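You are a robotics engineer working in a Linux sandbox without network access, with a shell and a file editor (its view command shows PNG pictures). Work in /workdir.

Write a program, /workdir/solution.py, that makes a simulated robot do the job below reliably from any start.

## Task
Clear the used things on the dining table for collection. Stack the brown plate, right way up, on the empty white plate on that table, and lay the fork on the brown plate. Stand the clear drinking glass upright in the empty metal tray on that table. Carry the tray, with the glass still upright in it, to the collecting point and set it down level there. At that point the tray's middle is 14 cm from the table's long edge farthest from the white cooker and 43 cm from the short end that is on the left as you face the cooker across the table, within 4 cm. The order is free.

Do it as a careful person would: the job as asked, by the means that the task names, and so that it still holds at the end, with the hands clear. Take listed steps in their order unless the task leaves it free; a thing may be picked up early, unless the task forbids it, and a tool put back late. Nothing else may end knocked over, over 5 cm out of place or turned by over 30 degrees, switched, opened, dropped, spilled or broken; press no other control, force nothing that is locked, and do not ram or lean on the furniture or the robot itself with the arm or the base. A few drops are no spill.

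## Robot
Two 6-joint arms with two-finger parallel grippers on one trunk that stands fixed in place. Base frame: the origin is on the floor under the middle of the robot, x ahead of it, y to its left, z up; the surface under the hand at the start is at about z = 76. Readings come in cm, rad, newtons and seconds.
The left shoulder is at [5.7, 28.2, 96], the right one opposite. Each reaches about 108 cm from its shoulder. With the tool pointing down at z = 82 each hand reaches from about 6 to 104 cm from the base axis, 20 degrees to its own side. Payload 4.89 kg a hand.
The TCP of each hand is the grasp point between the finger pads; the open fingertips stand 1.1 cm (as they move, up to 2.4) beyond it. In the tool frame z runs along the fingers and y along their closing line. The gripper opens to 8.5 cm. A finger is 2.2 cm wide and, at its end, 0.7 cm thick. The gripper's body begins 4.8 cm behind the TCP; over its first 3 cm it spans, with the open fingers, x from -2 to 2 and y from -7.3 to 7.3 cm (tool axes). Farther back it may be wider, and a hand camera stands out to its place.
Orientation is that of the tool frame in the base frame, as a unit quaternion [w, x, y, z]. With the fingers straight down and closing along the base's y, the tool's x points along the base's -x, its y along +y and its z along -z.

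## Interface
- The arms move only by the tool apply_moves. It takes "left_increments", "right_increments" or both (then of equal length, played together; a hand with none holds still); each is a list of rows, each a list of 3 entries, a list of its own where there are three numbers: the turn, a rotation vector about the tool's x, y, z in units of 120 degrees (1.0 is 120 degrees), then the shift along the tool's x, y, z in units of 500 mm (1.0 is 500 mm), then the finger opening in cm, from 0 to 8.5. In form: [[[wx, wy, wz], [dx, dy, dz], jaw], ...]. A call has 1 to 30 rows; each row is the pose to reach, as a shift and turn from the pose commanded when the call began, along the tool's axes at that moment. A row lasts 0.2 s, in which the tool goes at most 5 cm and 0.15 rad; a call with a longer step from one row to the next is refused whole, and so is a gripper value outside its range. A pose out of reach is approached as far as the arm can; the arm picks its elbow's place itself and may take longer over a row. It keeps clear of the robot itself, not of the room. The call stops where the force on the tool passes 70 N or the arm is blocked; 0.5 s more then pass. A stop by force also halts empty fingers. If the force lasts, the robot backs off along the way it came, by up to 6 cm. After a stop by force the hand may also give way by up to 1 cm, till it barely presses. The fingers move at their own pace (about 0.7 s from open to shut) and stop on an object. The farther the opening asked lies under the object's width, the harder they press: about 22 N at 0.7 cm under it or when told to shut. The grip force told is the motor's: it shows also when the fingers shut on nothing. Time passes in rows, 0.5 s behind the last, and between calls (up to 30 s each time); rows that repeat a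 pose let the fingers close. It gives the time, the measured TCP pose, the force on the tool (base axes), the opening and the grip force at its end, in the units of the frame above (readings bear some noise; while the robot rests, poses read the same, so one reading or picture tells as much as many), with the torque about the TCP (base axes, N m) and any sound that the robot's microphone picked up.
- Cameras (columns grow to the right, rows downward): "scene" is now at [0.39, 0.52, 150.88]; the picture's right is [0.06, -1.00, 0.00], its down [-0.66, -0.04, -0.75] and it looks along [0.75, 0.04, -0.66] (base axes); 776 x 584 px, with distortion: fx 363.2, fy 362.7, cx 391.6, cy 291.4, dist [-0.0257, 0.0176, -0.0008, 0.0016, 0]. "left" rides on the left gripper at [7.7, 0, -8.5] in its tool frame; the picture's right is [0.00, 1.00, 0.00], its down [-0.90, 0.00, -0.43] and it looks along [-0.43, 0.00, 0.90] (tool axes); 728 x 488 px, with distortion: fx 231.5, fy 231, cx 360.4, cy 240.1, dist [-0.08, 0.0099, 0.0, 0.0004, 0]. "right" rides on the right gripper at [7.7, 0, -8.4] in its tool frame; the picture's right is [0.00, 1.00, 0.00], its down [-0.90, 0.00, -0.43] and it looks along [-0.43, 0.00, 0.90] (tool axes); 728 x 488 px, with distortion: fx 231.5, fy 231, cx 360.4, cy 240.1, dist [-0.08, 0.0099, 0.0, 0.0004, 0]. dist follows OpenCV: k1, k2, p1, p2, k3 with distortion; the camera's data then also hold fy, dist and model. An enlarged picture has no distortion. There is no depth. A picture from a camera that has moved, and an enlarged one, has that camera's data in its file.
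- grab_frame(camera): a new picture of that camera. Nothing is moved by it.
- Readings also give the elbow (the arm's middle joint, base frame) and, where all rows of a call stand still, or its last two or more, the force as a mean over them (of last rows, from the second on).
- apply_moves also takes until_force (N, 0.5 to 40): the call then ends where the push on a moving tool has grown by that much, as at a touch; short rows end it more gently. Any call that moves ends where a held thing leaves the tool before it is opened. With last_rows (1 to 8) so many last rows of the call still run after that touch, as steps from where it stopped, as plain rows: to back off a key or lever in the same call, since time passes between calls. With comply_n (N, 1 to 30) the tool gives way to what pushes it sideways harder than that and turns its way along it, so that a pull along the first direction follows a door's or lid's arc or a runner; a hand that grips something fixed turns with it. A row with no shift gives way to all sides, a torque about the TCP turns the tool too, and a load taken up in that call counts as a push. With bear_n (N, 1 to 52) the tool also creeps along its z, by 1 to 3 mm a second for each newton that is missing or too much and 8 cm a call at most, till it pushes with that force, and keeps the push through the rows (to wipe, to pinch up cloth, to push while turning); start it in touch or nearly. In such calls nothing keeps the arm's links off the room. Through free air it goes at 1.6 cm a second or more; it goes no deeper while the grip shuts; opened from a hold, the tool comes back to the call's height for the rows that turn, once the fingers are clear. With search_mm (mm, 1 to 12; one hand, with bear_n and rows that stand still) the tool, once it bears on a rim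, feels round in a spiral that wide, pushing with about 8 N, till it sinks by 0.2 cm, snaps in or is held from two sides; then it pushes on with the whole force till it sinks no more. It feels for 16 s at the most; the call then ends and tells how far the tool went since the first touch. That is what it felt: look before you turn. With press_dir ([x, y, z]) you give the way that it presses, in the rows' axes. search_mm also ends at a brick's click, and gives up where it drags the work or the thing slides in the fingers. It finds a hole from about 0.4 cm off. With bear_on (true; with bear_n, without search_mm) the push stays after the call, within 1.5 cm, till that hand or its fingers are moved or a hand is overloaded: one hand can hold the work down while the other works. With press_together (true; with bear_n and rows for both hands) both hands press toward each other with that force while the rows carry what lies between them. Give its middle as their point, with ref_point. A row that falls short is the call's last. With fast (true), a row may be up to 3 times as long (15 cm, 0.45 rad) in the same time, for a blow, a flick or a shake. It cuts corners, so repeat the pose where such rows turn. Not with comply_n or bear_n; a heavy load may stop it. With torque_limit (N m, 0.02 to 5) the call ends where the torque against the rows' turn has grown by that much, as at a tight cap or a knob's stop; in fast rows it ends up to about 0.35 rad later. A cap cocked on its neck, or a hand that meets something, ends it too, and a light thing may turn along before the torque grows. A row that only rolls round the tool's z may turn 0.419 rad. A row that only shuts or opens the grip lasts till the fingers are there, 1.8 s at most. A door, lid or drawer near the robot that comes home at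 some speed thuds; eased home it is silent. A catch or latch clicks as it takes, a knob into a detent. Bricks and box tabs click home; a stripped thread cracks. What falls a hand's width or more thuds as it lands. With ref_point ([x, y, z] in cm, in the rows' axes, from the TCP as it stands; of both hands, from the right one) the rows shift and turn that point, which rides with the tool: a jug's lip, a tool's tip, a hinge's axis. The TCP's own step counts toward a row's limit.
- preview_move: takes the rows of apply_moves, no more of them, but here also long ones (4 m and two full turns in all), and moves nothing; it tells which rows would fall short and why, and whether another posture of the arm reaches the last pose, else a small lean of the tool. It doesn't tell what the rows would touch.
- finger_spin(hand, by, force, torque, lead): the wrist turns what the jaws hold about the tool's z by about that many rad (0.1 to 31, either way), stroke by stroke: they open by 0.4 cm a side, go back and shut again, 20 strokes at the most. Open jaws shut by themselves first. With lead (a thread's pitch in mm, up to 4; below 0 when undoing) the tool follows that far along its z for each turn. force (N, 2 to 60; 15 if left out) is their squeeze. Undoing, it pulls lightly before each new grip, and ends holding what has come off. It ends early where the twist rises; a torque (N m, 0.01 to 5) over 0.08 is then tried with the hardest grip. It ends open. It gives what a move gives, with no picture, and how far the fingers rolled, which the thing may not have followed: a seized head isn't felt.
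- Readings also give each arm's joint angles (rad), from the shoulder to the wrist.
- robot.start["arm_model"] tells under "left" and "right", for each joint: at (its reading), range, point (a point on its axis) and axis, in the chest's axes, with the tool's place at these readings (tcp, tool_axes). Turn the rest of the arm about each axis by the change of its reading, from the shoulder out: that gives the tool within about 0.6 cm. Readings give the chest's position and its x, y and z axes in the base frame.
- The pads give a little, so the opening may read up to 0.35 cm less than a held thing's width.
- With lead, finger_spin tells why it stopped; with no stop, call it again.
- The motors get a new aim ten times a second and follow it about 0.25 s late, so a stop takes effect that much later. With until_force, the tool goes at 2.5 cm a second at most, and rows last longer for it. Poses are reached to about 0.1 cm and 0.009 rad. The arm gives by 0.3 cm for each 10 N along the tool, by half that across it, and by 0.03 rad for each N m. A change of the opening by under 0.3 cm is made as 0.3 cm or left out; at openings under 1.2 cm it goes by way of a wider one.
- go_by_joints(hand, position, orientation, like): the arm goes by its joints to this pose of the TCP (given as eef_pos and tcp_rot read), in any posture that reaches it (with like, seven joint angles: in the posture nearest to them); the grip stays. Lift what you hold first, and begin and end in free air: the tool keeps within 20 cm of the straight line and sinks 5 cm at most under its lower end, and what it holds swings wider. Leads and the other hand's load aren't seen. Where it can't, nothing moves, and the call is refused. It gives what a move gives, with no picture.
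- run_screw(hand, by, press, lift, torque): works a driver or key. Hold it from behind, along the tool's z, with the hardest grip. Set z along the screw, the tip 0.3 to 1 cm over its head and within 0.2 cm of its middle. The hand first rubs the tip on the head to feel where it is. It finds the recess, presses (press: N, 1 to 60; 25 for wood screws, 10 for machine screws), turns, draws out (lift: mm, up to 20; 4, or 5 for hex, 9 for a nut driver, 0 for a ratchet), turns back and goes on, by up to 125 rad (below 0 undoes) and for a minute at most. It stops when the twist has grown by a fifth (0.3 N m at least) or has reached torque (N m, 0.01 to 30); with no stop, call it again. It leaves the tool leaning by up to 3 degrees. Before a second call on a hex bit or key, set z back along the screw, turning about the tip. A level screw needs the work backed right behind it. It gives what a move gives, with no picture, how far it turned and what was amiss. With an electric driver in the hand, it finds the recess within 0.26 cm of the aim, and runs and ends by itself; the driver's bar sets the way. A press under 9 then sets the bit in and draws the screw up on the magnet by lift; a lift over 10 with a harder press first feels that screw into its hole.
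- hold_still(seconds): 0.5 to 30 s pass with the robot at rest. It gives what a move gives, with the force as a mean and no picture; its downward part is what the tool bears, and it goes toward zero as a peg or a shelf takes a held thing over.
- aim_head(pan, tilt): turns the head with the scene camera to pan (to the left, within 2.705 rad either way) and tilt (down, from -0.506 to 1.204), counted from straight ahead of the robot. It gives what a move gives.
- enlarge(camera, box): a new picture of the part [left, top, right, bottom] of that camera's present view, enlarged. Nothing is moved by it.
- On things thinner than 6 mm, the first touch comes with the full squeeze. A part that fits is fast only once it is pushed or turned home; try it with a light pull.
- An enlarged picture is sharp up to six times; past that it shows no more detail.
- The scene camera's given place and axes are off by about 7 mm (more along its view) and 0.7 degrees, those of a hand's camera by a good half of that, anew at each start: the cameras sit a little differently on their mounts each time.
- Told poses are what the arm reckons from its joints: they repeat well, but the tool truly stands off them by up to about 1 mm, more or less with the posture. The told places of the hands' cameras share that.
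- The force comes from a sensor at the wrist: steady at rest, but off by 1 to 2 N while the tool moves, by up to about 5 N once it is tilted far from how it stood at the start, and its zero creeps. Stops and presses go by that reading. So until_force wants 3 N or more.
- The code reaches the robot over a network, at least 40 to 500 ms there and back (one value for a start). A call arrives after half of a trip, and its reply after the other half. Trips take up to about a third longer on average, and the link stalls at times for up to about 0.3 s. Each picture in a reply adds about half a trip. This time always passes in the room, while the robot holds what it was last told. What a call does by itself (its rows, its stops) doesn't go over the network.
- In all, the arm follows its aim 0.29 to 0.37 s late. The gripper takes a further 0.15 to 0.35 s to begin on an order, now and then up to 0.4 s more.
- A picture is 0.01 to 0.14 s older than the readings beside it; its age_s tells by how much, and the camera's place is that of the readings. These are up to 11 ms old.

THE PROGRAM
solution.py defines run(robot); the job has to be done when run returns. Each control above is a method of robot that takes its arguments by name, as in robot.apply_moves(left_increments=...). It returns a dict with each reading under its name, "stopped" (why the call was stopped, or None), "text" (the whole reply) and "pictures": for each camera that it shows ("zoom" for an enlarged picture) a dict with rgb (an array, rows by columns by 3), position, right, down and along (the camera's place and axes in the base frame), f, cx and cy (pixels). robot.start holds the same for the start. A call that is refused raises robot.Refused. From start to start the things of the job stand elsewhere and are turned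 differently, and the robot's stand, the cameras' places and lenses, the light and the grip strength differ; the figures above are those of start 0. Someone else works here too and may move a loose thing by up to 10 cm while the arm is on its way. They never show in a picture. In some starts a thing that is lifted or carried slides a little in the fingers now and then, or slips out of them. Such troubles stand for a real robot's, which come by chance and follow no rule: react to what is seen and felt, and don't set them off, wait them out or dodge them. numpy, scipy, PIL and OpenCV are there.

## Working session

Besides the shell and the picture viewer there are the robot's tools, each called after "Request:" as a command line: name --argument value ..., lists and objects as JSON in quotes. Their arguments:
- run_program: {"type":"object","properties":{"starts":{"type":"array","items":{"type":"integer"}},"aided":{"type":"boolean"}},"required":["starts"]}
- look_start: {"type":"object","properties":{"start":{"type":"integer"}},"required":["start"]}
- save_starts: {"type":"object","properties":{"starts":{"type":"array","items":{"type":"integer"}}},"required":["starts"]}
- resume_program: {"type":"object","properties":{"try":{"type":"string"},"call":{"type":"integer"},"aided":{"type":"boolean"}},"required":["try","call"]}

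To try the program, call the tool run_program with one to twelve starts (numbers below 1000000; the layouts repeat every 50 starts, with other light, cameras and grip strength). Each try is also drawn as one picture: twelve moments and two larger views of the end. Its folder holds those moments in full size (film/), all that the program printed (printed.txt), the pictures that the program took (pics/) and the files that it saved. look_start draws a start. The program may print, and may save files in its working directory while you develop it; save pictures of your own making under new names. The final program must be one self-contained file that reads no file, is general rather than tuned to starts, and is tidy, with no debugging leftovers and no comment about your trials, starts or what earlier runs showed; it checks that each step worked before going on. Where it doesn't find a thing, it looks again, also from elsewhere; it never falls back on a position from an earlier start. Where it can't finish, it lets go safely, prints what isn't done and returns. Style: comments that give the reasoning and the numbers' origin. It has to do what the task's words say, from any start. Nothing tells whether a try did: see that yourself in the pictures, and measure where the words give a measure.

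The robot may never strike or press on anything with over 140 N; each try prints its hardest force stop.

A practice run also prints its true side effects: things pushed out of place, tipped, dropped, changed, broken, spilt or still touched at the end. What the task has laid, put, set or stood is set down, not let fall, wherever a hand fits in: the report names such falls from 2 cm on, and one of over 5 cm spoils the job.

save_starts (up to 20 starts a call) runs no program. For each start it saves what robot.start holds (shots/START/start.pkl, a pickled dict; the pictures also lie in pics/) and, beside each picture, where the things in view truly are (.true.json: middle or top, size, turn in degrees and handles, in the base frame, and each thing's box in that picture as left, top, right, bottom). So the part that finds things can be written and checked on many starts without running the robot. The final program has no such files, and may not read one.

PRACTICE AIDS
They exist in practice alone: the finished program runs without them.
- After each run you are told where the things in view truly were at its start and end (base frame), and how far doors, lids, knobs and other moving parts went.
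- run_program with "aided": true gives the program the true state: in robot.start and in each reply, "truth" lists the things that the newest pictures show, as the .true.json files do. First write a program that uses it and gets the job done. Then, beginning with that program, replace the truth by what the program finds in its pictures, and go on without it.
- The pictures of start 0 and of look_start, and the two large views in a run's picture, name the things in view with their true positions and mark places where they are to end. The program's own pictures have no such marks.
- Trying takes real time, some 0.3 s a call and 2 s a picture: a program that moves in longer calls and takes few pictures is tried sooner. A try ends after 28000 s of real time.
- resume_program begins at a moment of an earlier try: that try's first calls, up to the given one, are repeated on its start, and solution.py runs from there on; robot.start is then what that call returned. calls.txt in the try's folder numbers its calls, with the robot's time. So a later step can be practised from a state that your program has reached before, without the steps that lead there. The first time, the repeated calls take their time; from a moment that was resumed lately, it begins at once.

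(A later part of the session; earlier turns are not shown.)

View /workdir/view/a.png

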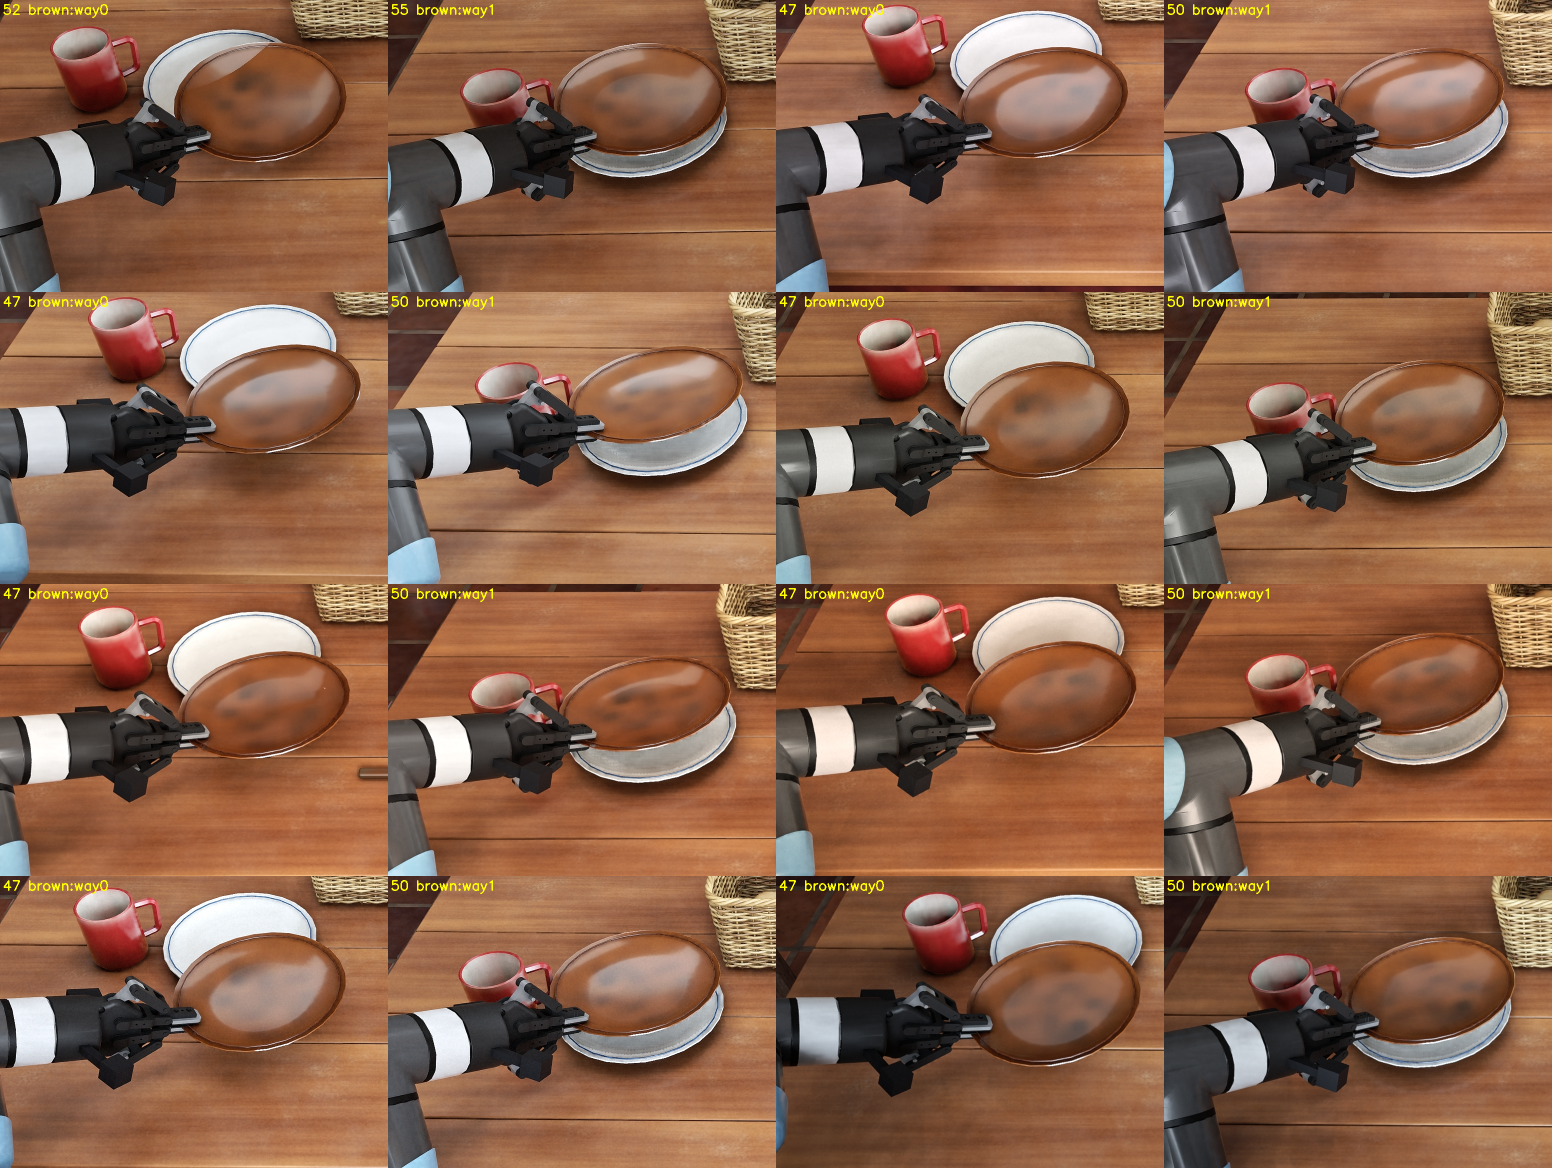

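```bash
cd /workdir && ls -la . src dev tools && cat build.sh && cat src/a_geometry.py src/b_arm.py
```

```text
.:
total 68
drwxr-xr-x 11 agent agent  4096 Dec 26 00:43 .
drwxr-xr-x 22 root  root   4096 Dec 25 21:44 ..
drwxr-xr-x  2 agent agent  4096 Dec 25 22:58 __pycache__
-rwxr-xr-x  1 agent agent   417 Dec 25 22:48 build.sh
drwxr-xr-x  2 agent agent  4096 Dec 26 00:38 dev
drwxr-xr-x  2 agent agent  4096 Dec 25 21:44 pics
drwxr-xr-x 37 agent agent  4096 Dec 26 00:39 runs
drwxr-xr-x 52 agent agent  4096 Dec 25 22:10 shots
-rw-r--r--  1 agent agent 15747 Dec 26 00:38 solution.py
drwxr-xr-x  2 agent agent  4096 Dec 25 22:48 src
drwxr-xr-x  3 agent agent  4096 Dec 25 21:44 start0
drwxr-xr-x  2 agent agent  4096 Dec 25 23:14 tools
drwxr-xr-x  2 agent agent  4096 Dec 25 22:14 view

dev:
total 88
drwxr-xr-x  2 agent agent 4096 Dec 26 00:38 .
drwxr-xr-x 11 agent agent 4096 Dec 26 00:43 ..
-rw-r--r--  1 agent agent 1607 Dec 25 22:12 e1.py
-rw-r--r--  1 agent agent 1182 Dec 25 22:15 e2.py
-rw-r--r--  1 agent agent 3131 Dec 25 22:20 e3.py
-rw-r--r--  1 agent agent  580 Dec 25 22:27 e4.py
-rw-r--r--  1 agent agent 3082 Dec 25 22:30 e5.py
-rw-r--r--  1 agent agent 4250 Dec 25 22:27 lib0.py
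-rw-r--r--  1 agent agent 3987 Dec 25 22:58 truth_eyes.py
-rw-r--r--  1 agent agent  422 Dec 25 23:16 x1.py
-rw-r--r--  1 agent agent 1199 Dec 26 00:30 x10.py
-rw-r--r--  1 agent agent 1488 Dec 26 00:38 x11.py
-rw-r--r--  1 agent agent  609 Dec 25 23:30 x2.py
-rw-r--r--  1 agent agent  884 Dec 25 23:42 x3.py
-rw-r--r--  1 agent agent 1020 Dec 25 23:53 x4.py
-rw-r--r--  1 agent agent 1040 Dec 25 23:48 x5.py
-rw-r--r--  1 agent agent  929 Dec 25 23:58 x6.py
-rw-r--r--  1 agent agent 1248 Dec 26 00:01 x7.py
-rw-r--r--  1 agent agent  465 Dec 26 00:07 x8.py
-rw-r--r--  1 agent agent 1084 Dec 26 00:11 x9.py
-rw-r--r--  1 agent agent 1346 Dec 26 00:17 xhead.py

src:
total 44
drwxr-xr-x  2 agent agent  4096 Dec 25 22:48 .
drwxr-xr-x 11 agent agent  4096 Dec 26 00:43 ..
-rw-r--r--  1 agent agent  4743 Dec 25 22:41 a_geometry.py
-rw-r--r--  1 agent agent  8170 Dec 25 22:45 b_arm.py
-rw-r--r--  1 agent agent 10454 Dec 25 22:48 d_plan.py
-rw-r--r--  1 agent agent  7319 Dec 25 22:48 e_job.py

tools:
total 32
drwxr-xr-x  2 agent agent 4096 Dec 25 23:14 .
drwxr-xr-x 11 agent agent 4096 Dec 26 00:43 ..
-rw-r--r--  1 agent agent  759 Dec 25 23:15 logs.py
-rw-r--r--  1 agent agent  698 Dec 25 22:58 odd.py
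-rw-r--r--  1 agent agent  440 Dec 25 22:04 sheet.py
-rw-r--r--  1 agent agent  623 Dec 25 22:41 tk.py
-rw-r--r--  1 agent agent 1800 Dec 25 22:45 tp.py
-rw-r--r--  1 agent agent  441 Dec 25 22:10 truth.py
#!/bin/bash
cd /workdir
case $1 in
 truth) cat src/a_geometry.py src/b_arm.py dev/truth_eyes.py src/d_plan.py src/e_job.py > solution.py;;
 dev) cat src/a_geometry.py src/b_arm.py src/c_eyes.py src/d_plan.py src/e_job.py dev/logger.py > solution.py;;
 final) cat src/a_geometry.py src/b_arm.py src/c_eyes.py src/d_plan.py src/e_job.py > solution.py;;
esac
python3 -m py_compile solution.py && wc -l solution.py; date
"""Clear the dining table: glass into the tray, brown plate onto the white one, fork onto the
brown plate, tray to the collecting point.

The program repeats one cycle: survey the table with the head camera, choose a step that is
still open, measure its thing with a hand camera, move it, and survey again. So every step is
checked, and a thing that was moved or has slipped is simply taken up where it now is.

Lengths are in cm and angles in degrees (joints: rad). A pose is a 4 x 4 matrix in the base frame.
"""
from dataclasses import dataclass
from itertools import product

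import cv2
import numpy as np
from scipy.ndimage import map_coordinates, maximum_filter1d, uniform_filter1d
from scipy.optimize import least_squares
from scipy.spatial import cKDTree
from scipy.spatial.transform import Rotation

TABLE_Z = 76.0              # given height of the surface under the hands
FROM_LONG_EDGE = 14.0       # the collecting point, as the task words it
FROM_LEFT_END = 43.0
OPEN = 8.5                  # widest opening of the fingers


# ---------------------------------------------------------------------------- poses

def shift(x=0.0, y=0.0, z=0.0):
    pose = np.eye(4)
    pose[:3, 3] = x, y, z
    return pose


def turn(axis, degrees):
    i, j = {"x": (1, 2), "y": (2, 0), "z": (0, 1)}[axis]
    c, s = np.cos(np.radians(degrees)), np.sin(np.radians(degrees))
    pose = np.eye(4)
    pose[i, i], pose[i, j], pose[j, i], pose[j, j] = c, -s, s, c
    return pose


def spin(rotvec):
    pose = np.eye(4)
    pose[:3, :3] = cv2.Rodrigues(np.array(rotvec, float))[0]
    return pose


def rotvec(pose):
    return Rotation.from_matrix(pose[:3, :3]).as_rotvec()


def inv(pose):
    return np.linalg.inv(pose)


def place(pose, points):
    """Points given in the frame of pose, in the base frame."""
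    return np.asarray(points, float) @ pose[:3, :3].T + pose[:3, 3]


def level(x, y, z, yaw=0.0):
    return shift(x, y, z) @ turn("z", yaw)


def yaw_of(pose):
    return np.degrees(np.arctan2(pose[1, 0], pose[0, 0]))


def tilt_of(pose):
    return np.degrees(np.arccos(np.clip(pose[2, 2], -1, 1)))


def apart(a, b):
    """Distance between two poses as seen from above."""
    return np.linalg.norm(a[:2, 3] - b[:2, 3])


def blend(a, b, share):
    pose = a @ spin(share * rotvec(inv(a) @ b))
    pose[:3, 3] = a[:3, 3] + share * (b[:3, 3] - a[:3, 3])
    return pose


DOWN = turn("y", 180)       # fingers straight down, hand camera on the side of -x


def leaning(degrees):
    """Fingers down and leaning towards +x by that much; they close along y."""
    return turn("y", -degrees) @ DOWN


# ---------------------------------------------------------------------------- the things
# Each has its origin under its middle; the tray's length and the fork's tines lie along +x.

PLATE_R, PLATE_H = 11.0, 2.6        # rim of either plate
NESTED = 0.9                        # a plate in a plate stands that much higher
GLASS_R, GLASS_H = 3.3, 9.5
TRAY_L, TRAY_W, TRAY_H = 28.0, 19.0, 4.5
TRAY_FLOOR = 0.4
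FORK_L = 18.2
FORK_ON_PLATE = 1.7                 # its ends bridge the dish this high over the plate's foot


def circle(radius, z, count=None):
    angle = np.linspace(0, 2 * np.pi, count or int(2 * np.pi * radius) + 1, endpoint=False)
    return np.stack([radius * np.cos(angle), radius * np.sin(angle), np.full_like(angle, z)], 1)


def rounded_box(length, width, corner, z, count=96):
    """Evenly spaced points round a rectangle with rounded corners."""
    arc = circle(corner, z, 64) @ turn("z", 180 / 64)[:3, :3].T
    arc[:, :2] += np.sign(arc[:, :2]) * [length / 2 - corner, width / 2 - corner]
    loop = np.vstack([arc, arc[:1]])
    along = np.r_[0, np.cumsum(np.linalg.norm(np.diff(loop, axis=0), axis=1))]
    at = np.linspace(0, along[-1], count, endpoint=False)
    return np.stack([np.interp(at, along, loop[:, k]) for k in range(3)], 1)


def grid(xs, ys, z=0.0):
    return np.array([(x, y, z) for x in xs for y in ys], float)


_DISH = np.vstack([circle(r, np.interp(r, [6.0, PLATE_R], [0.2, PLATE_H]))
                   for r in np.linspace(1, PLATE_R, 9)])
# Points about 1 cm apart on each thing's surface, for keeping clear of it.
SURFACE = {
    "brown": _DISH,
    "white": _DISH,
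    "glass": np.vstack([circle(np.interp(z, [0, 7], [2.4, GLASS_R]), z)
                        for z in np.linspace(0, GLASS_H, 9)]),
    "tray": np.vstack([rounded_box(TRAY_L - 0.3 * d, TRAY_W - 0.3 * d, 1.5, TRAY_H - d)
                       for d in np.linspace(0, TRAY_H, 5)]
                      + [grid(np.arange(-12, 13, 1.5), np.arange(-7.5, 8, 1.5), TRAY_FLOOR)]),
    "fork": np.vstack([grid(np.linspace(-FORK_L / 2, FORK_L / 2, 19), [-0.7, 0.7], z)
                       for z in (0.0, 0.8)]),
}


# ---------------------------------------------------------------------------- the arms

def fingertip(jaw):
    """How far the fingertips stand beyond the TCP: they ride on links 5.75 cm long, which
    gives the stated 1.1 cm when open and 2.4 cm when shut."""
    return np.sqrt(5.75 ** 2 - (jaw / 2 - 0.55) ** 2) - 3.3


def gripper_balls(jaw):
    """The gripper and its camera as balls (x, y, z, radius) in the tool frame."""
    tip, half = fingertip(jaw), jaw / 2
    knuckle = (5.55 + 0.65 * (jaw / OPEN) ** 0.5, -6.4 - 2.4 * jaw / OPEN)
    outline = np.array([(half + 0.35, tip - 0.35, 0.35), (half + 0.6, tip - 3.0, 0.6),
                        (half + 2.55, tip - 5.1, 0.6), (*knuckle, 0.6)])
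    side = np.vstack([np.linspace(a, b, 4) for a, b in zip(outline, outline[1:])])
    balls = [(x, sign * y, z, r) for y, z, r in side for sign in (-1, 1) for x in (-0.75, 0.75)]
    balls += [(0, y, -6.8, 2.0) for y in (-2.5, 0, 2.5)]
    balls += [(0, 0, z, 4.2) for z in (-10.5, -14, -17.5, -21, -24.2, -26.5)]
    balls += [(8.2, 0, -9.7, 2.9)]
    return np.array(balls)


class Arm:
    """One arm: its kinematics (a UR type, solved in closed form with the elbow up) and moves."""

    def __init__(self, link, side):
        self.link, self.side = link, side
        self.sign = 1 if side == "left" else -1
        self.jaw = OPEN
        model = link.state["arm_model"][side]
        point, axis = np.array(model["point"]), np.array(model["axis"])
        self.limits = np.array(model["range"])[[0, 1, 3, 4, 5, 6]]
        self.base = point[0] + link.state["chest position"]

        def across(vector, direction):
            return np.linalg.norm(np.cross(vector, direction))

        self.upper = across(point[3] - point[1], axis[1])
        self.fore = across(point[4] - point[3], axis[1])
        self.sideways = (point[5] - point[0]) @ axis[1]
        self.wrist = across(point[6] - point[5], axis[6])
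        self.tool = across(np.array(model["tcp"]) - point[5], axis[5])

    def reading(self, name):
        return self.link.state[f"{self.side}_{name}"]

    @property
    def pose(self):
        w, x, y, z = self.reading("tcp_rot")
        return shift(*self.reading("eef_pos")) @ spin(Rotation.from_quat([x, y, z, w]).as_rotvec())

    @property
    def joints(self):
        return np.array(self.reading("joint angles"))[[0, 1, 3, 4, 5, 6]]

    @property
    def gap(self):
        return self.reading("finger_gap")

    def frames(self, q):
        """Poses of the shoulder, elbow, first wrist joint and TCP at the joint angles q."""
        q = np.degrees(q)
        shoulder = shift(*self.base) @ turn("z", -self.sign * q[0]) @ turn("y", q[1])
        elbow = shoulder @ shift(z=self.upper) @ turn("y", q[2])
        wrist = elbow @ shift(0, self.sideways, self.fore) @ turn("y", -q[3])
        tool = (wrist @ shift(x=self.wrist) @ turn("x", self.sign * (q[4] - 90))
                @ shift(z=-self.tool) @ turn("z", self.sign * q[5]) @ DOWN)
        return shoulder, elbow, wrist, tool

    def solve(self, pose):
        """Joint angles for a TCP pose, or None. The arm stays 1 cm short of full stretch, 0.12 rad
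        off the joints' ends and 21 degrees off the wrist's singular posture, and a low wrist
        stays 19 cm ahead of the shoulder, clear of the robot's platform."""
        x, z = pose[:3, 0], pose[:3, 2]
        centre = pose[:3, 3] - self.tool * z - self.base
        distance = np.hypot(centre[0], centre[1])
        if distance < 2 * abs(self.sideways):
            return None
        pan = np.arctan2(centre[1], centre[0]) - np.arcsin(self.sideways / distance)
        ahead = np.array([np.cos(pan), np.sin(pan), 0])
        left = np.array([-ahead[1], ahead[0], 0])
        if abs(z @ left) > 0.93:
            return None
        axis = np.cross(z, left)
        axis /= np.linalg.norm(axis)
        wrist = centre - self.wrist * axis
        out, up = wrist @ ahead, wrist[2]
        a, b = self.upper, self.fore
        if np.hypot(out, up) > a + b - 1.0 or (wrist[0] < 19 and up < 0):
            return None
        elbow = np.arccos((out ** 2 + up ** 2 - a * a - b * b) / (2 * a * b))
        lift = np.arctan2(out, up) - np.arctan2(b * np.sin(elbow), a + b * np.cos(elbow))
        pitch = np.arctan2(-axis[2], axis @ ahead)
        roll = np.arctan2(np.cross(axis, x) @ z, -axis @ x)
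        q = np.array([-self.sign * pan, lift, elbow, lift + elbow - pitch,
                      np.pi / 2 + self.sign * np.arcsin(z @ left), self.sign * roll])
        inside = (q > self.limits[:, 0] + 0.12) & (q < self.limits[:, 1] - 0.12)
        return q if inside.all() else None

    def balls(self, q, jaw):
        """The whole arm as balls (x, y, z, radius) in the base frame."""
        shoulder, elbow, wrist, tool = self.frames(q)
        balls = gripper_balls(jaw)
        balls[:, :3] = place(tool, balls[:, :3])
        s = self.sideways
        for frame, start, end, radius in ((wrist, (-2, 0, 0), (self.wrist, 0, 0), 4.3),
                                          (wrist, (0, 0, 0), (0, -1.1 * s, 0), 4.3),
                                          (elbow, (0, 0, 0), (0, 0, self.fore), 5.0),
                                          (elbow, (0, 0, 0), (0, 1.1 * s, 0), 6.5),
                                          (shoulder, (0, s, 0), (0, s, self.upper), 6.5)):
            count = int(np.linalg.norm(np.subtract(end, start)) / 3.5) + 2
            centres = place(frame, np.linspace(start, end, count))
            balls = np.vstack([balls, np.c_[centres, np.full(count, radius)]])
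        return balls

    def rows(self, poses):
        """Poses as rows of apply_moves: turns in units of 120 degrees, shifts of 50 cm."""
        here = inv(self.pose)
        return [[(rotvec(here @ pose) / np.radians(120)).tolist(),
                 ((here @ pose)[:3, 3] / 50).tolist(), float(self.jaw)] for pose in poses]

    def follow(self, corners, step=4.0, swing=7.0, **guard):
        """Go through the poses at up to step cm and swing degrees a row, with a gentle start
        and stop. False if the robot ended the move early."""
        corners = [self.pose] + list(corners)
        lengths = [max(np.linalg.norm(b[:3, 3] - a[:3, 3]) / step,
                       np.degrees(np.linalg.norm(rotvec(inv(a) @ b))) / swing, 1e-3)
                   for a, b in zip(corners, corners[1:])]
        along = np.r_[0, np.cumsum(lengths)]
        count = int(np.ceil(along[-1]))
        if count > 28:                                  # a call has 30 rows at most
            middle = np.interp(min(27, count / 2), along, range(len(corners)))
            k = int(middle)
            stop = blend(corners[k], corners[k + 1], middle - k)
            return (self.follow(corners[1:k + 1] + [stop], step, swing, **guard)
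                    and self.follow(corners[k + 1:], step, swing, **guard))
        pace = np.ones(1) if count == 1 else np.r_[0.3, 0.7, np.ones(count - 2), 0.7, 0.3]
        at = np.interp(np.cumsum(pace) / pace.sum() * along[-1], along, range(len(corners)))
        index = np.minimum(at.astype(int), len(corners) - 2)
        poses = [blend(corners[k], corners[k + 1], a - k) for k, a in zip(index, at)]
        reply = self.link.call("apply_moves", **{self.side + "_increments": self.rows(poses)}, **guard)
        return not reply["stopped"]

    def touch(self, pose, force):
        """Creep towards pose; True if something pushed back with that force on the way."""
        return not self.follow([pose], step=0.35, swing=2.0, until_force=force)

    def set_jaw(self, jaw, pose=None):
        """Open or shut the fingers, and wait the second that they take to start and arrive."""
        self.jaw = jaw
        rows = self.rows([self.pose if pose is None else pose] * 5)
        self.link.call("apply_moves", **{self.side + "_increments": rows})


class Link:
    """The robot's controls, and its newest readings."""

    def __init__(self, robot):
        self.robot = robot
        self.state = dict(robot.start)

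    def call(self, control, **arguments):
        reply = getattr(self.robot, control)(**arguments)
        self.state.update(reply)
        return reply
```

```bash
cd /workdir && cat src/d_plan.py src/e_job.py dev/truth_eyes.py
```

```text
# ---------------------------------------------------------------------------- planning

@dataclass(frozen=True)
class Handling:
    jaw: float          # opening on the way in and out: the thing's width and about 1 cm a side
    held: tuple         # openings between which the fingers have the thing
    standoff: float     # the last look is taken from this far back along the fingers
    lift: float         # carrying height: clear of the table, yet low enough for a slip to be harmless


HANDLING = {
    "glass": Handling(OPEN, (5.9, 7.1), 5.5, 2.0),
    "brown": Handling(2.2, (0.2, 1.1), 4.0, 2.0),
    "fork": Handling(3.0, (0.9, 1.8), 4.0, 2.5),
    "tray": Handling(3.2, (0.18, 1.1), 5.0, 3.0),
}
RESTS_ON = {"glass": ("tray", TRAY_FLOOR), "brown": ("white", NESTED), "fork": ("brown", FORK_ON_PLATE)}
HOVER = 7.0             # the first look is taken from this much higher still
RIM_SLOPE = 24.0        # of a plate's rim; a pinched plate lines up with the pads
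RIM_GRIP = 32.0         # the flattest slant at which the gripper's knuckles clear the table


def rim_grip(heading, slant):
    """One finger over and one under a plate's rim, their tips 2.3 cm in from its edge."""
    return (turn("z", heading) @ shift(-PLATE_R + 0.1, 0, PLATE_H - 0.1) @ leaning(90 - slant)
            @ turn("z", -90) @ shift(y=-0.3))


def grips(name):
    """The ways to take a thing: (cost, TCP in the thing's frame at the grasp, and once held)."""
    if name == "glass":
        # By the straight band under its rim. Leaning the hand lengthens the arm's reach.
        for heading, lean in product(range(0, 360, 15), (15, 30, 45)):
            grip = turn("z", heading) @ shift(z=GLASS_H - 1.9) @ leaning(lean)
            yield lean / 30, grip, grip
    elif name == "brown":
        for heading in range(0, 360, 10):
            yield 0.0, rim_grip(heading, RIM_GRIP), rim_grip(heading, RIM_SLOPE)
    elif name == "fork":
        # By the handle near the balance point, the lowest fingertip corner 2 mm over the table.
        jaw = HANDLING[name].jaw
        for along, flip, lean, roll in product((-2, -4.5), (0, 180), (0, 12, -12, 24), (0, 8, -8)):
            rise = 0.2 + np.sin(np.radians([abs(lean), abs(roll)])) @ [1.1, jaw / 2 + 0.7]
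            grip = (shift(along, 0, rise) @ turn("z", flip) @ turn("x", roll) @ leaning(lean)
                    @ shift(z=-fingertip(jaw)))
            yield abs(lean) / 20 + abs(roll) / 5 + abs(along + 2) / 2, grip, grip
    else:
        # Astride the middle of a wall, which flares by 8 degrees. A long wall has less leverage.
        for heading, flip, lean in product((90, 270, 0, 180), (90, -90), (0, 15, -15)):
            half = (TRAY_W if heading % 180 else TRAY_L) / 2
            grip = (turn("z", heading) @ shift(0.3 - half, 0, TRAY_H - 0.8) @ leaning(8)
                    @ turn("z", flip) @ turn("y", lean))
            yield abs(lean) / 10 + (0 if heading % 180 else 4), grip, grip


def goals(name, world):
    """The poses in which a thing is where the task wants it, as (cost, pose)."""
    if name == "tray":
        # Lengthwise along the edge it is wholly on the table and clear of the plates.
        for yaw in (90, -90):
            yield 0.0, world["point"] @ turn("z", yaw)
        return
    below, rise = RESTS_ON[name]
    for yaw in range(0, 360, 15):
        yield 0.0, shift(*place(world[below], (0, 0, rise))) @ turn("z", yaw)


def stopovers(name, world):
    """Free places on the table within both arms' reach, for a thing that can't go at once."""
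    taken = Obstacles(world, without=[name])
    for x, y, yaw in product((14, 22, 30), range(-84, -50, 8), range(0, 360, 30)):
        pose = world["corner"] @ level(x, y, 0, yaw)
        if apart(pose, world[name]) > 5 and taken.distance(place(pose, SURFACE[name])) > 4.5:
            yield x / 10, pose


def in_tray(world):
    glass = (inv(world["tray"]) @ world["glass"])[:3, 3]
    return abs(glass[0]) < TRAY_L / 2 - 2.5 and abs(glass[1]) < TRAY_W / 2 - 2.5


def load_of(name, world):
    """The thing and what rides on it."""
    riders = name == "tray" and "glass" in world and in_tray(world)
    return [name, "glass"] if riders else [name]


class Obstacles:
    """All that stands on the table, but for the things named."""

    def __init__(self, world, without=()):
        points = [place(world[name], SURFACE[name]) for name in SURFACE
                  if name in world and name not in without]
        self.tree = cKDTree(np.vstack(points + [world["others"]]))

    def distance(self, points):
        return min(self.tree.query(points, distance_upper_bound=8)[0].min(), 8)

    def room(self, arm, q, jaw):
        """Least distance of the arm from them; 0 if it would dip into the table."""
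        balls = arm.balls(q, jaw)
        if (balls[:, 2] - balls[:, 3] - 0.25 * np.maximum(balls[:, 3] - 1, 0)).min() < TABLE_Z - 0.1:
            return 0.0
        return min((self.tree.query(balls[:, :3], distance_upper_bound=12)[0] - balls[:, 3]).min(), 5)


@dataclass
class Plan:
    name: str
    arm: Arm
    grip: np.ndarray        # TCP in the thing's frame as the fingers shut, and as they open
    hold: np.ndarray        # TCP in the thing's frame while it is carried
    goal: np.ndarray        # the thing's pose at the end
    final: bool             # False for a stopover


def backed_off(name, tcp):
    """The poses of the last and of the first look, for a grasp at tcp."""
    near = tcp @ shift(z=-HANDLING[name].standoff)
    return near, shift(z=HOVER) @ near


def strain(arm, name, tcp, obstacles):
    """Cost of working at tcp: for little room, a stretched arm or a twisted wrist."""
    postures = [arm.solve(pose) for pose in (tcp, *backed_off(name, tcp))]
    if any(q is None for q in postures) or np.ptp(postures, axis=0).max() > 1.5:
        return np.inf
    room = min(obstacles.room(arm, q, HANDLING[name].jaw) for q in postures[:2])
    if room < 0.3:
        return np.inf
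    q = postures[0]
    return (2 / room + 4 * max(0.7 - q[2], 0) + 4 * max(q[2] - 2.4, 0) + 2 * max(q[3] - 3.7, 0)
            + 4 * max(q[0] - 0.6, 0) + 0.1 * q[5] ** 2 + 0.3 * (q[4] - np.pi / 2) ** 2)


def route(plan, start, world):
    """The lowest way from start to over the goal on which the load clears everything by 1.2 cm.
    Gives (cost, TCP poses), or None."""
    name, goal = plan.name, plan.goal
    load = load_of(name, world)
    body = np.vstack([place(inv(world[name]) @ world[k], SURFACE[k]) for k in load])[::2]
    # What stands right beside the start or the goal (the mug's handle, by the white plate) is
    # passed closely whatever the height, so it gives no reason to carry higher.
    ends = cKDTree(np.vstack([place(start, body), place(goal, body)])[:, :2])
    others = world["others"][ends.query(world["others"][:, :2])[0] > 2.0]
    obstacles = Obstacles({**world, "others": others}, without=load)
    share = np.linspace(0, 1, int(max(apart(start, goal) / 2, 12)))
    across = np.cross([0, 0, 1], goal[:3, 3] - start[:3, 3]) / max(apart(start, goal), 10)
    found = []
    # Straight or in a bow to either side, turning all the way or only in the middle of it.
    for bow, (begin, end) in product((0, 6, -6, 12, -12), ((0, 1), (0.25, 0.75), (0, 0.5))):
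        if found and min(f[0] for f in found) <= HANDLING[name].lift + abs(bow) / 12:
            break
        poses, heights = [], []
        for s in share:
            pose = blend(start, goal, np.clip((s - begin) / (end - begin), 0, 1))
            pose[:3, 3] = blend(start, goal, s)[:3, 3] + across * bow * np.sin(np.pi * s)
            points = place(pose, body)
            rise = TABLE_Z + HANDLING[name].lift - points[:, 2].min()
            while obstacles.distance(points + [0, 0, rise]) < 1.2 and rise < 25:
                rise += 0.4
            poses.append(pose)
            heights.append(rise)
        # Climb ahead of an obstacle and come down after it, not at it.
        heights = uniform_filter1d(maximum_filter1d(heights, 5), 3)
        path = [shift(z=h) @ pose @ plan.hold for pose, h in zip(poses, heights)]
        postures = [plan.arm.solve(tcp) for tcp in path]
        if any(q is None for q in postures) or np.abs(np.diff(postures, axis=0)).max() > 0.8:
            continue
        if min(obstacles.room(plan.arm, q, HANDLING[name].held[1]) for q in postures) > 0.5:
            found.append(((heights.max() + heights.mean()) / 2 + abs(bow) / 12, path))
    return min(found, key=lambda f: f[0]) if found else None


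def make_plan(name, world, arms, final=True):
    """The cheapest choice of arm, grip and end pose that has a route, or None."""
    thing = world[name]
    obstacles = Obstacles(world, without=[name])
    below = ["white"] if name == "brown" else ["brown", "white"] if name == "fork" else []
    at_goal = Obstacles(world, without=load_of(name, world) + (below if final else []))
    picks = [(cost + strain(arm, name, thing @ grip, obstacles), arm, grip, hold)
             for arm in arms for cost, grip, hold in grips(name)]
    picks = sorted((p for p in picks if np.isfinite(p[0])), key=lambda p: p[0])
    ends = [(cost, pose) for cost, pose in (goals if final else stopovers)(name, world)
            if name != "tray" or at_goal.distance(place(pose, SURFACE[name])) > 0.5]
    options = []
    for pick_cost, arm, grip, hold in picks:
        if len(options) >= 30 and pick_cost > min(o[0] for o in options):
            break
        costs = [pick_cost + cost + 0.4 * np.linalg.norm(rotvec(inv(thing) @ goal))
                 + strain(arm, name, release_pose(name, goal, grip, final), at_goal)
                 for cost, goal in ends]
        options += [(costs[k], Plan(name, arm, grip, hold, ends[k][1], final))
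                    for k in np.argsort(costs)[:2] if np.isfinite(costs[k])]
    best, tried = None, 0
    for cost, plan in sorted(options, key=lambda o: o[0])[:40]:
        way = route(plan, thing, world)
        if way and (best is None or cost + way[0] < best[0]):
            best = (cost + way[0], plan)
        tried += best is not None
        if tried >= 4:
            break


def release_pose(name, goal, grip, final):
    """Where the TCP lets go. Over the white plate it stays higher, for the lower finger lies
    between the two rims: it is 0.7 cm thick, slanted, and should not drag the white plate."""
    return shift(z=1.3 if name == "brown" and final else 0) @ goal @ grip


# ---------------------------------------------------------------------------- the job

WORDS = {"glass": "the glass is not upright in the tray",
         "brown": "the brown plate is not stacked on the white plate",
         "fork": "the fork is not on the brown plate",
         "tray": "the tray is not at the collecting point"}


def open_steps(world):
    """The steps that the survey doesn't show as done, in the order in which they are taken:
    the glass first, for it is tall and easily upset; the tray last, for the brown plate lies
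    on the collecting point."""
    def both(a, b):
        return a in world and b in world

    done = {
        "glass": both("glass", "tray") and in_tray(world) and tilt_of(world["glass"]) < 10,
        "brown": both("brown", "white") and apart(world["brown"], world["white"]) < 1.5,
        "fork": both("fork", "brown") and apart(world["fork"], world["brown"]) < 3.0,
        "tray": "tray" in world and apart(world["tray"], world["point"]) < 2.0,
    }
    return [name for name in done if not done[name]]


class Job:
    def __init__(self, robot):
        self.link = Link(robot)
        self.arms = [Arm(self.link, "left"), Arm(self.link, "right")]
        self.eyes = Eyes(self.link, self.arms)
        self.world = {}

    def run(self):
        for arm in self.arms:
            arm.follow([parking(arm)])
        for _ in range(14):
            self.world = self.eyes.survey()
            todo = open_steps(self.world)
            if not todo:
                return []
            plan = self.choose(todo)
            if plan is None:
                return todo
            self.carry_out(plan)
        return open_steps(self.eyes.survey())

    def choose(self, todo):
        waits_for = {"fork": "brown", "tray": "glass"}
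        ready = [name for name in todo if waits_for.get(name) not in todo]
        for final, name in product((True, False), ready):
            plan = make_plan(name, self.world, self.arms, final)
            if plan:
                return plan
        return None

    def carry_out(self, plan):
        arm, name = plan.arm, plan.name
        plan = self.approach(plan)
        if plan and self.take(plan) and self.carry(plan):
            self.set_down(plan)
        self.withdraw(arm, name)
        self.travel(arm, parking(arm), OPEN)

    def travel(self, arm, target, jaw):
        """Bring the empty hand to target, evenly in its joints, in an arch where things are near."""
        obstacles = Obstacles(self.world)
        start, end = arm.joints, arm.solve(target)
        share = np.linspace(0, 1, int(np.abs(end - start).max() / 0.1) + 3)[1:]
        arm.jaw = jaw
        best = None
        for arch in (0, 4, 8, 14):
            path = [shift(z=arch * np.sin(np.pi * s) ** 0.5) @ arm.frames(start + s * (end - start))[3]
                    for s in share[:-1]]
            postures = [arm.solve(pose) for pose in path] if arch else start + share[:-1, None] * (end - start)
            if all(q is not None for q in postures):
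                room = min(obstacles.room(arm, q, OPEN) for q in postures)
                if best is None or room > best[0] + 0.3:
                    best = (room, path)
                if room > 3:
                    break
        return arm.follow(best[1] + [target], step=4.5, swing=8.0)

    def approach(self, plan):
        arm, name = plan.arm, plan.name
        for _ in range(4):
            hover = backed_off(name, self.world[name] @ plan.grip)[1]
            self.travel(arm, hover, OPEN if name == "fork" else HANDLING[name].jaw)
            moved = self.look_at(arm, name, "hover")
            if moved is None:
                return None
            if moved < 3:
                arm.jaw = HANDLING[name].jaw
                arm.follow([backed_off(name, self.world[name] @ plan.grip)[0]], step=2.5)
                moved = self.look_at(arm, name, "near")
                if moved is not None and moved < 1:
                    return plan
                arm.follow([shift(z=HOVER) @ arm.pose])
                if moved is None:
                    return None
            plan = make_plan(name, self.world, [arm], plan.final)
            if plan is None:
                return None
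        return None

    def look_at(self, arm, name, tag):
        seen = self.eyes.close(arm, name, self.world, tag)
        if seen is None:
            return None
        ends = SURFACE[name][::7]
        moved = np.linalg.norm(place(seen, ends) - place(self.world[name], ends), axis=1).max()
        self.world[name] = seen
        return moved

    def take(self, plan):
        arm, name = plan.arm, plan.name
        tcp = self.world[name] @ plan.grip
        if not arm.follow([tcp @ shift(z=-3.0)], step=1.0, until_force=6):
            return False
        if not arm.follow([tcp], step=0.5, until_force=6):
            if np.linalg.norm(arm.pose[:3, 3] - tcp[:3, 3]) > 0.6:
                return False
        arm.set_jaw(0.0)
        self.eyes.note(arm, name, "shut")
        return self.holds(plan)

    def holds(self, plan):
        low, high = HANDLING[plan.name].held
        return low <= plan.arm.gap <= high

    def carry(self, plan):
        arm, name = plan.arm, plan.name
        if plan.final and name in RESTS_ON:
            below, rise = RESTS_ON[name]
        way = route(plan, self.world[name], self.world)
        if way is None:
            return False
        path = way[1]
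        ok = arm.follow([shift(z=1.5) @ arm.pose, path[0]], step=1.2, swing=3.0)
        self.eyes.note(arm, name, "lifted")
        half = len(path) // 2
        for k, part in enumerate((path[1:half], path[half:])):
            if not (ok and self.holds(plan)):
                return False
            ok = arm.follow(part, step=2.2, swing=5.0)
            self.eyes.note(arm, name, f"way{k}")
        if ok and plan.final and name in RESTS_ON:
            self.look_at(arm, below, "goal")
            plan.goal[:3, 3] = place(self.world[below], (0, 0, rise))
            over = plan.goal @ plan.hold
            over[2, 3] = arm.pose[2, 3]
            ok = arm.follow([over], step=1.5)
        return ok and self.holds(plan)

    def set_down(self, plan):
        arm, name = plan.arm, plan.name
        tcp = release_pose(name, plan.goal, plan.grip, plan.final)
        if name == "brown":
            arm.follow([shift(z=1.5) @ tcp], step=1.0, swing=3.0)
            arm.touch(tcp, 9)
        else:
            arm.follow([shift(z=1.5) @ tcp], step=0.5, until_force=4)
            arm.touch(shift(z=-1.5) @ tcp, 4)
        self.eyes.note(arm, name, "down")
        self.world[name] = plan.goal

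    def withdraw(self, arm, name):
        if name == "brown" and arm.jaw == 0:
            arm.set_jaw(1.5, arm.pose @ shift(y=-0.55))
        else:
            arm.set_jaw(HANDLING[name].jaw)
        near, hover = backed_off(name, arm.pose)
        arm.follow([near], step=0.8)
        self.eyes.note(arm, name, "out")
        arm.follow([hover])


def parking(arm):
    """Out of the head camera's way, with the hand camera over that side's table corner."""
    return shift(52, 52 * arm.sign, 108) @ DOWN


def run(robot):
    left_over = Job(robot).run()
    for name in left_over:
        print("Not done:", WORDS[name])
    if not left_over:
        print("Done.")


import pickle
def _p(*a): print(*a,file=open('notes.txt','a'))
_LOG=[]; _N=[0]
_call=Link.call
def _logged(self,control,**kw):
    _N[0]+=1
    r=_call(self,control,**kw)
    e={k:v for k,v in r.items() if k not in('pictures',)}
    e['n']=_N[0]; e['control']=control; e['kw']={k:(v if 'increments' not in k else len(v)) for k,v in kw.items()}
    e['cams']={c:{k:v for k,v in p.items() if k!='rgb'} for c,p in r.get('pictures',{}).items()}
    e['tag']=getattr(self,'tag',None)
    e['state']={k:v for k,v in self.state.items() if k not in('pictures','truth','text','arm_model')}
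    _LOG.append(e); pickle.dump(_LOG,open('log.pkl','wb'))
    if r.get('stopped') and 'as much as was asked' not in r['stopped']: _p('  STOP',_N[0],r['stopped'][:90])
    return r
Link.call=_logged
def _others(o):
    P=[]
    for z in np.arange(0,9.3,1): P.append(circle(3.9,76+z)+[84.9,44.1,0]); P.append([[88.65,37.6,76+z]])
    for z in np.arange(0,13.1,1): P.append(rounded_box(22,35,2,76+z)+[108,0,0])
    for z in np.arange(0,15.1,1): P.append(circle(5.5,76+z)+[106,-32,0])
    for z in np.arange(0,6.1,1): P.append(circle(4+z/2,76+z)+[94,-50,0])
    return np.vstack(P)+[o[0],o[1],0]
def _things(r):
    T=r['truth']; T=T if isinstance(T,list) else T['things']
    out={}; pl=[t for t in T if t['name']=='plate']
    for t in T:
        k={'fork':'fork','glass':'glass','baking tin':'tray','dinner place':'place'}.get(t['name'])
        if k: out[k]=t
    if len(pl)==2: out['brown'],out['white']=pl
    return out
class Eyes:
    def __init__(s,link,arms): s.link=link; s.arms=arms; s.first=True; s.T={}
    def zoom(s,P,half,tag):
        c=s.scene; d=np.asarray(P)-c['position']; u=c['cx']+c['f']*(d@c['right'])/(d@c['along']); v=c['cy']+c['f']*(d@c['down'])/(d@c['along'])
        h=half*c['f']/(d@c['along']); s.link.tag=tag
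        r=s.link.call('enlarge',camera='scene',box=[int(u-h),int(v-h*.75),int(u+h),int(v+h*.75)]); s.take(r,tag); return r
    def take(s,r,tag):
        for k,t in _things(r).items():
            if k in s.T and k!='place' and k!=getattr(s,'cur',None) and not (k=='glass' and getattr(s,'cur',None)=='tray'):
                d=np.linalg.norm(np.array(t['centre'])-s.T[k]['centre'])
                if d>0.8: _p('  MOVED',k,tag,s.T[k]['centre'],s.T[k]['yaw'],'->',t['centre'],t['yaw'],t['tilt'])
            s.T[k]=t
    def pose(s,k):
        t=s.T[k]; return level(*t['centre'][:2],t['centre'][2]-t['size'][2]/2,t['yaw'])
    def survey(s):
        s.link.tag='survey'; s.cur=None
        if s.first:
            s.link.call('aim_head',pan=0.0,tilt=0.8)
            s.link.tag='park'
            for a in('left','right'): s.take(s.link.call('grab_frame',camera=a),'park')
            s.link.tag='survey'
            r=s.link.call('grab_frame',camera='scene'); s.scene=r['pictures']['scene']; s.take(r,'survey'); s.first=False
        s.zoom([70,24,76],36,'survey'); s.zoom([70,-24,76],36,'survey')
        w={k:s.pose(k) for k in s.T if k!='place'}
        _p('survey',_N[0],{k:(t['centre'],t['tilt']) for k,t in s.T.items() if k!='place' and t['tilt']>4})
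        o=np.array(s.T['place']['top'][:2])-[65,30]
        w['others']=_others(o); w['corner']=level(48+o[0],65+o[1],76); w['point']=w['corner']@shift(14,-43)
        return w
    def close(s,arm,name,world,tag):
        s.link.tag=f'{name}:{tag}'
        if tag!='goal': s.cur=None
        s.take(s.link.call('grab_frame',camera=arm.side),s.link.tag)
        P=s.pose(name)
        if name in('glass','brown','white'): P[:3,:3]=world[name][:3,:3]
        return P
    def note(s,arm,name,tag):
        s.cur=name
        if tag in('shut',): return
        s.zoom(arm.pose[:3,3],24,f'{name}:{tag}')
        if tag in('lifted','way0') or name=='tray': s.take(s.link.call('grab_frame',camera=arm.side),tag)
        t=s.T[name]; rel=(inv(arm.pose)@np.r_[t['centre'],1])[:3]
        _p(name,tag,_N[0],'t',s.link.state['clock'],'rel',np.round(rel,1),'tilt',t['tilt'],'gap',arm.gap,'Fz',arm.reading('force')[2])
```

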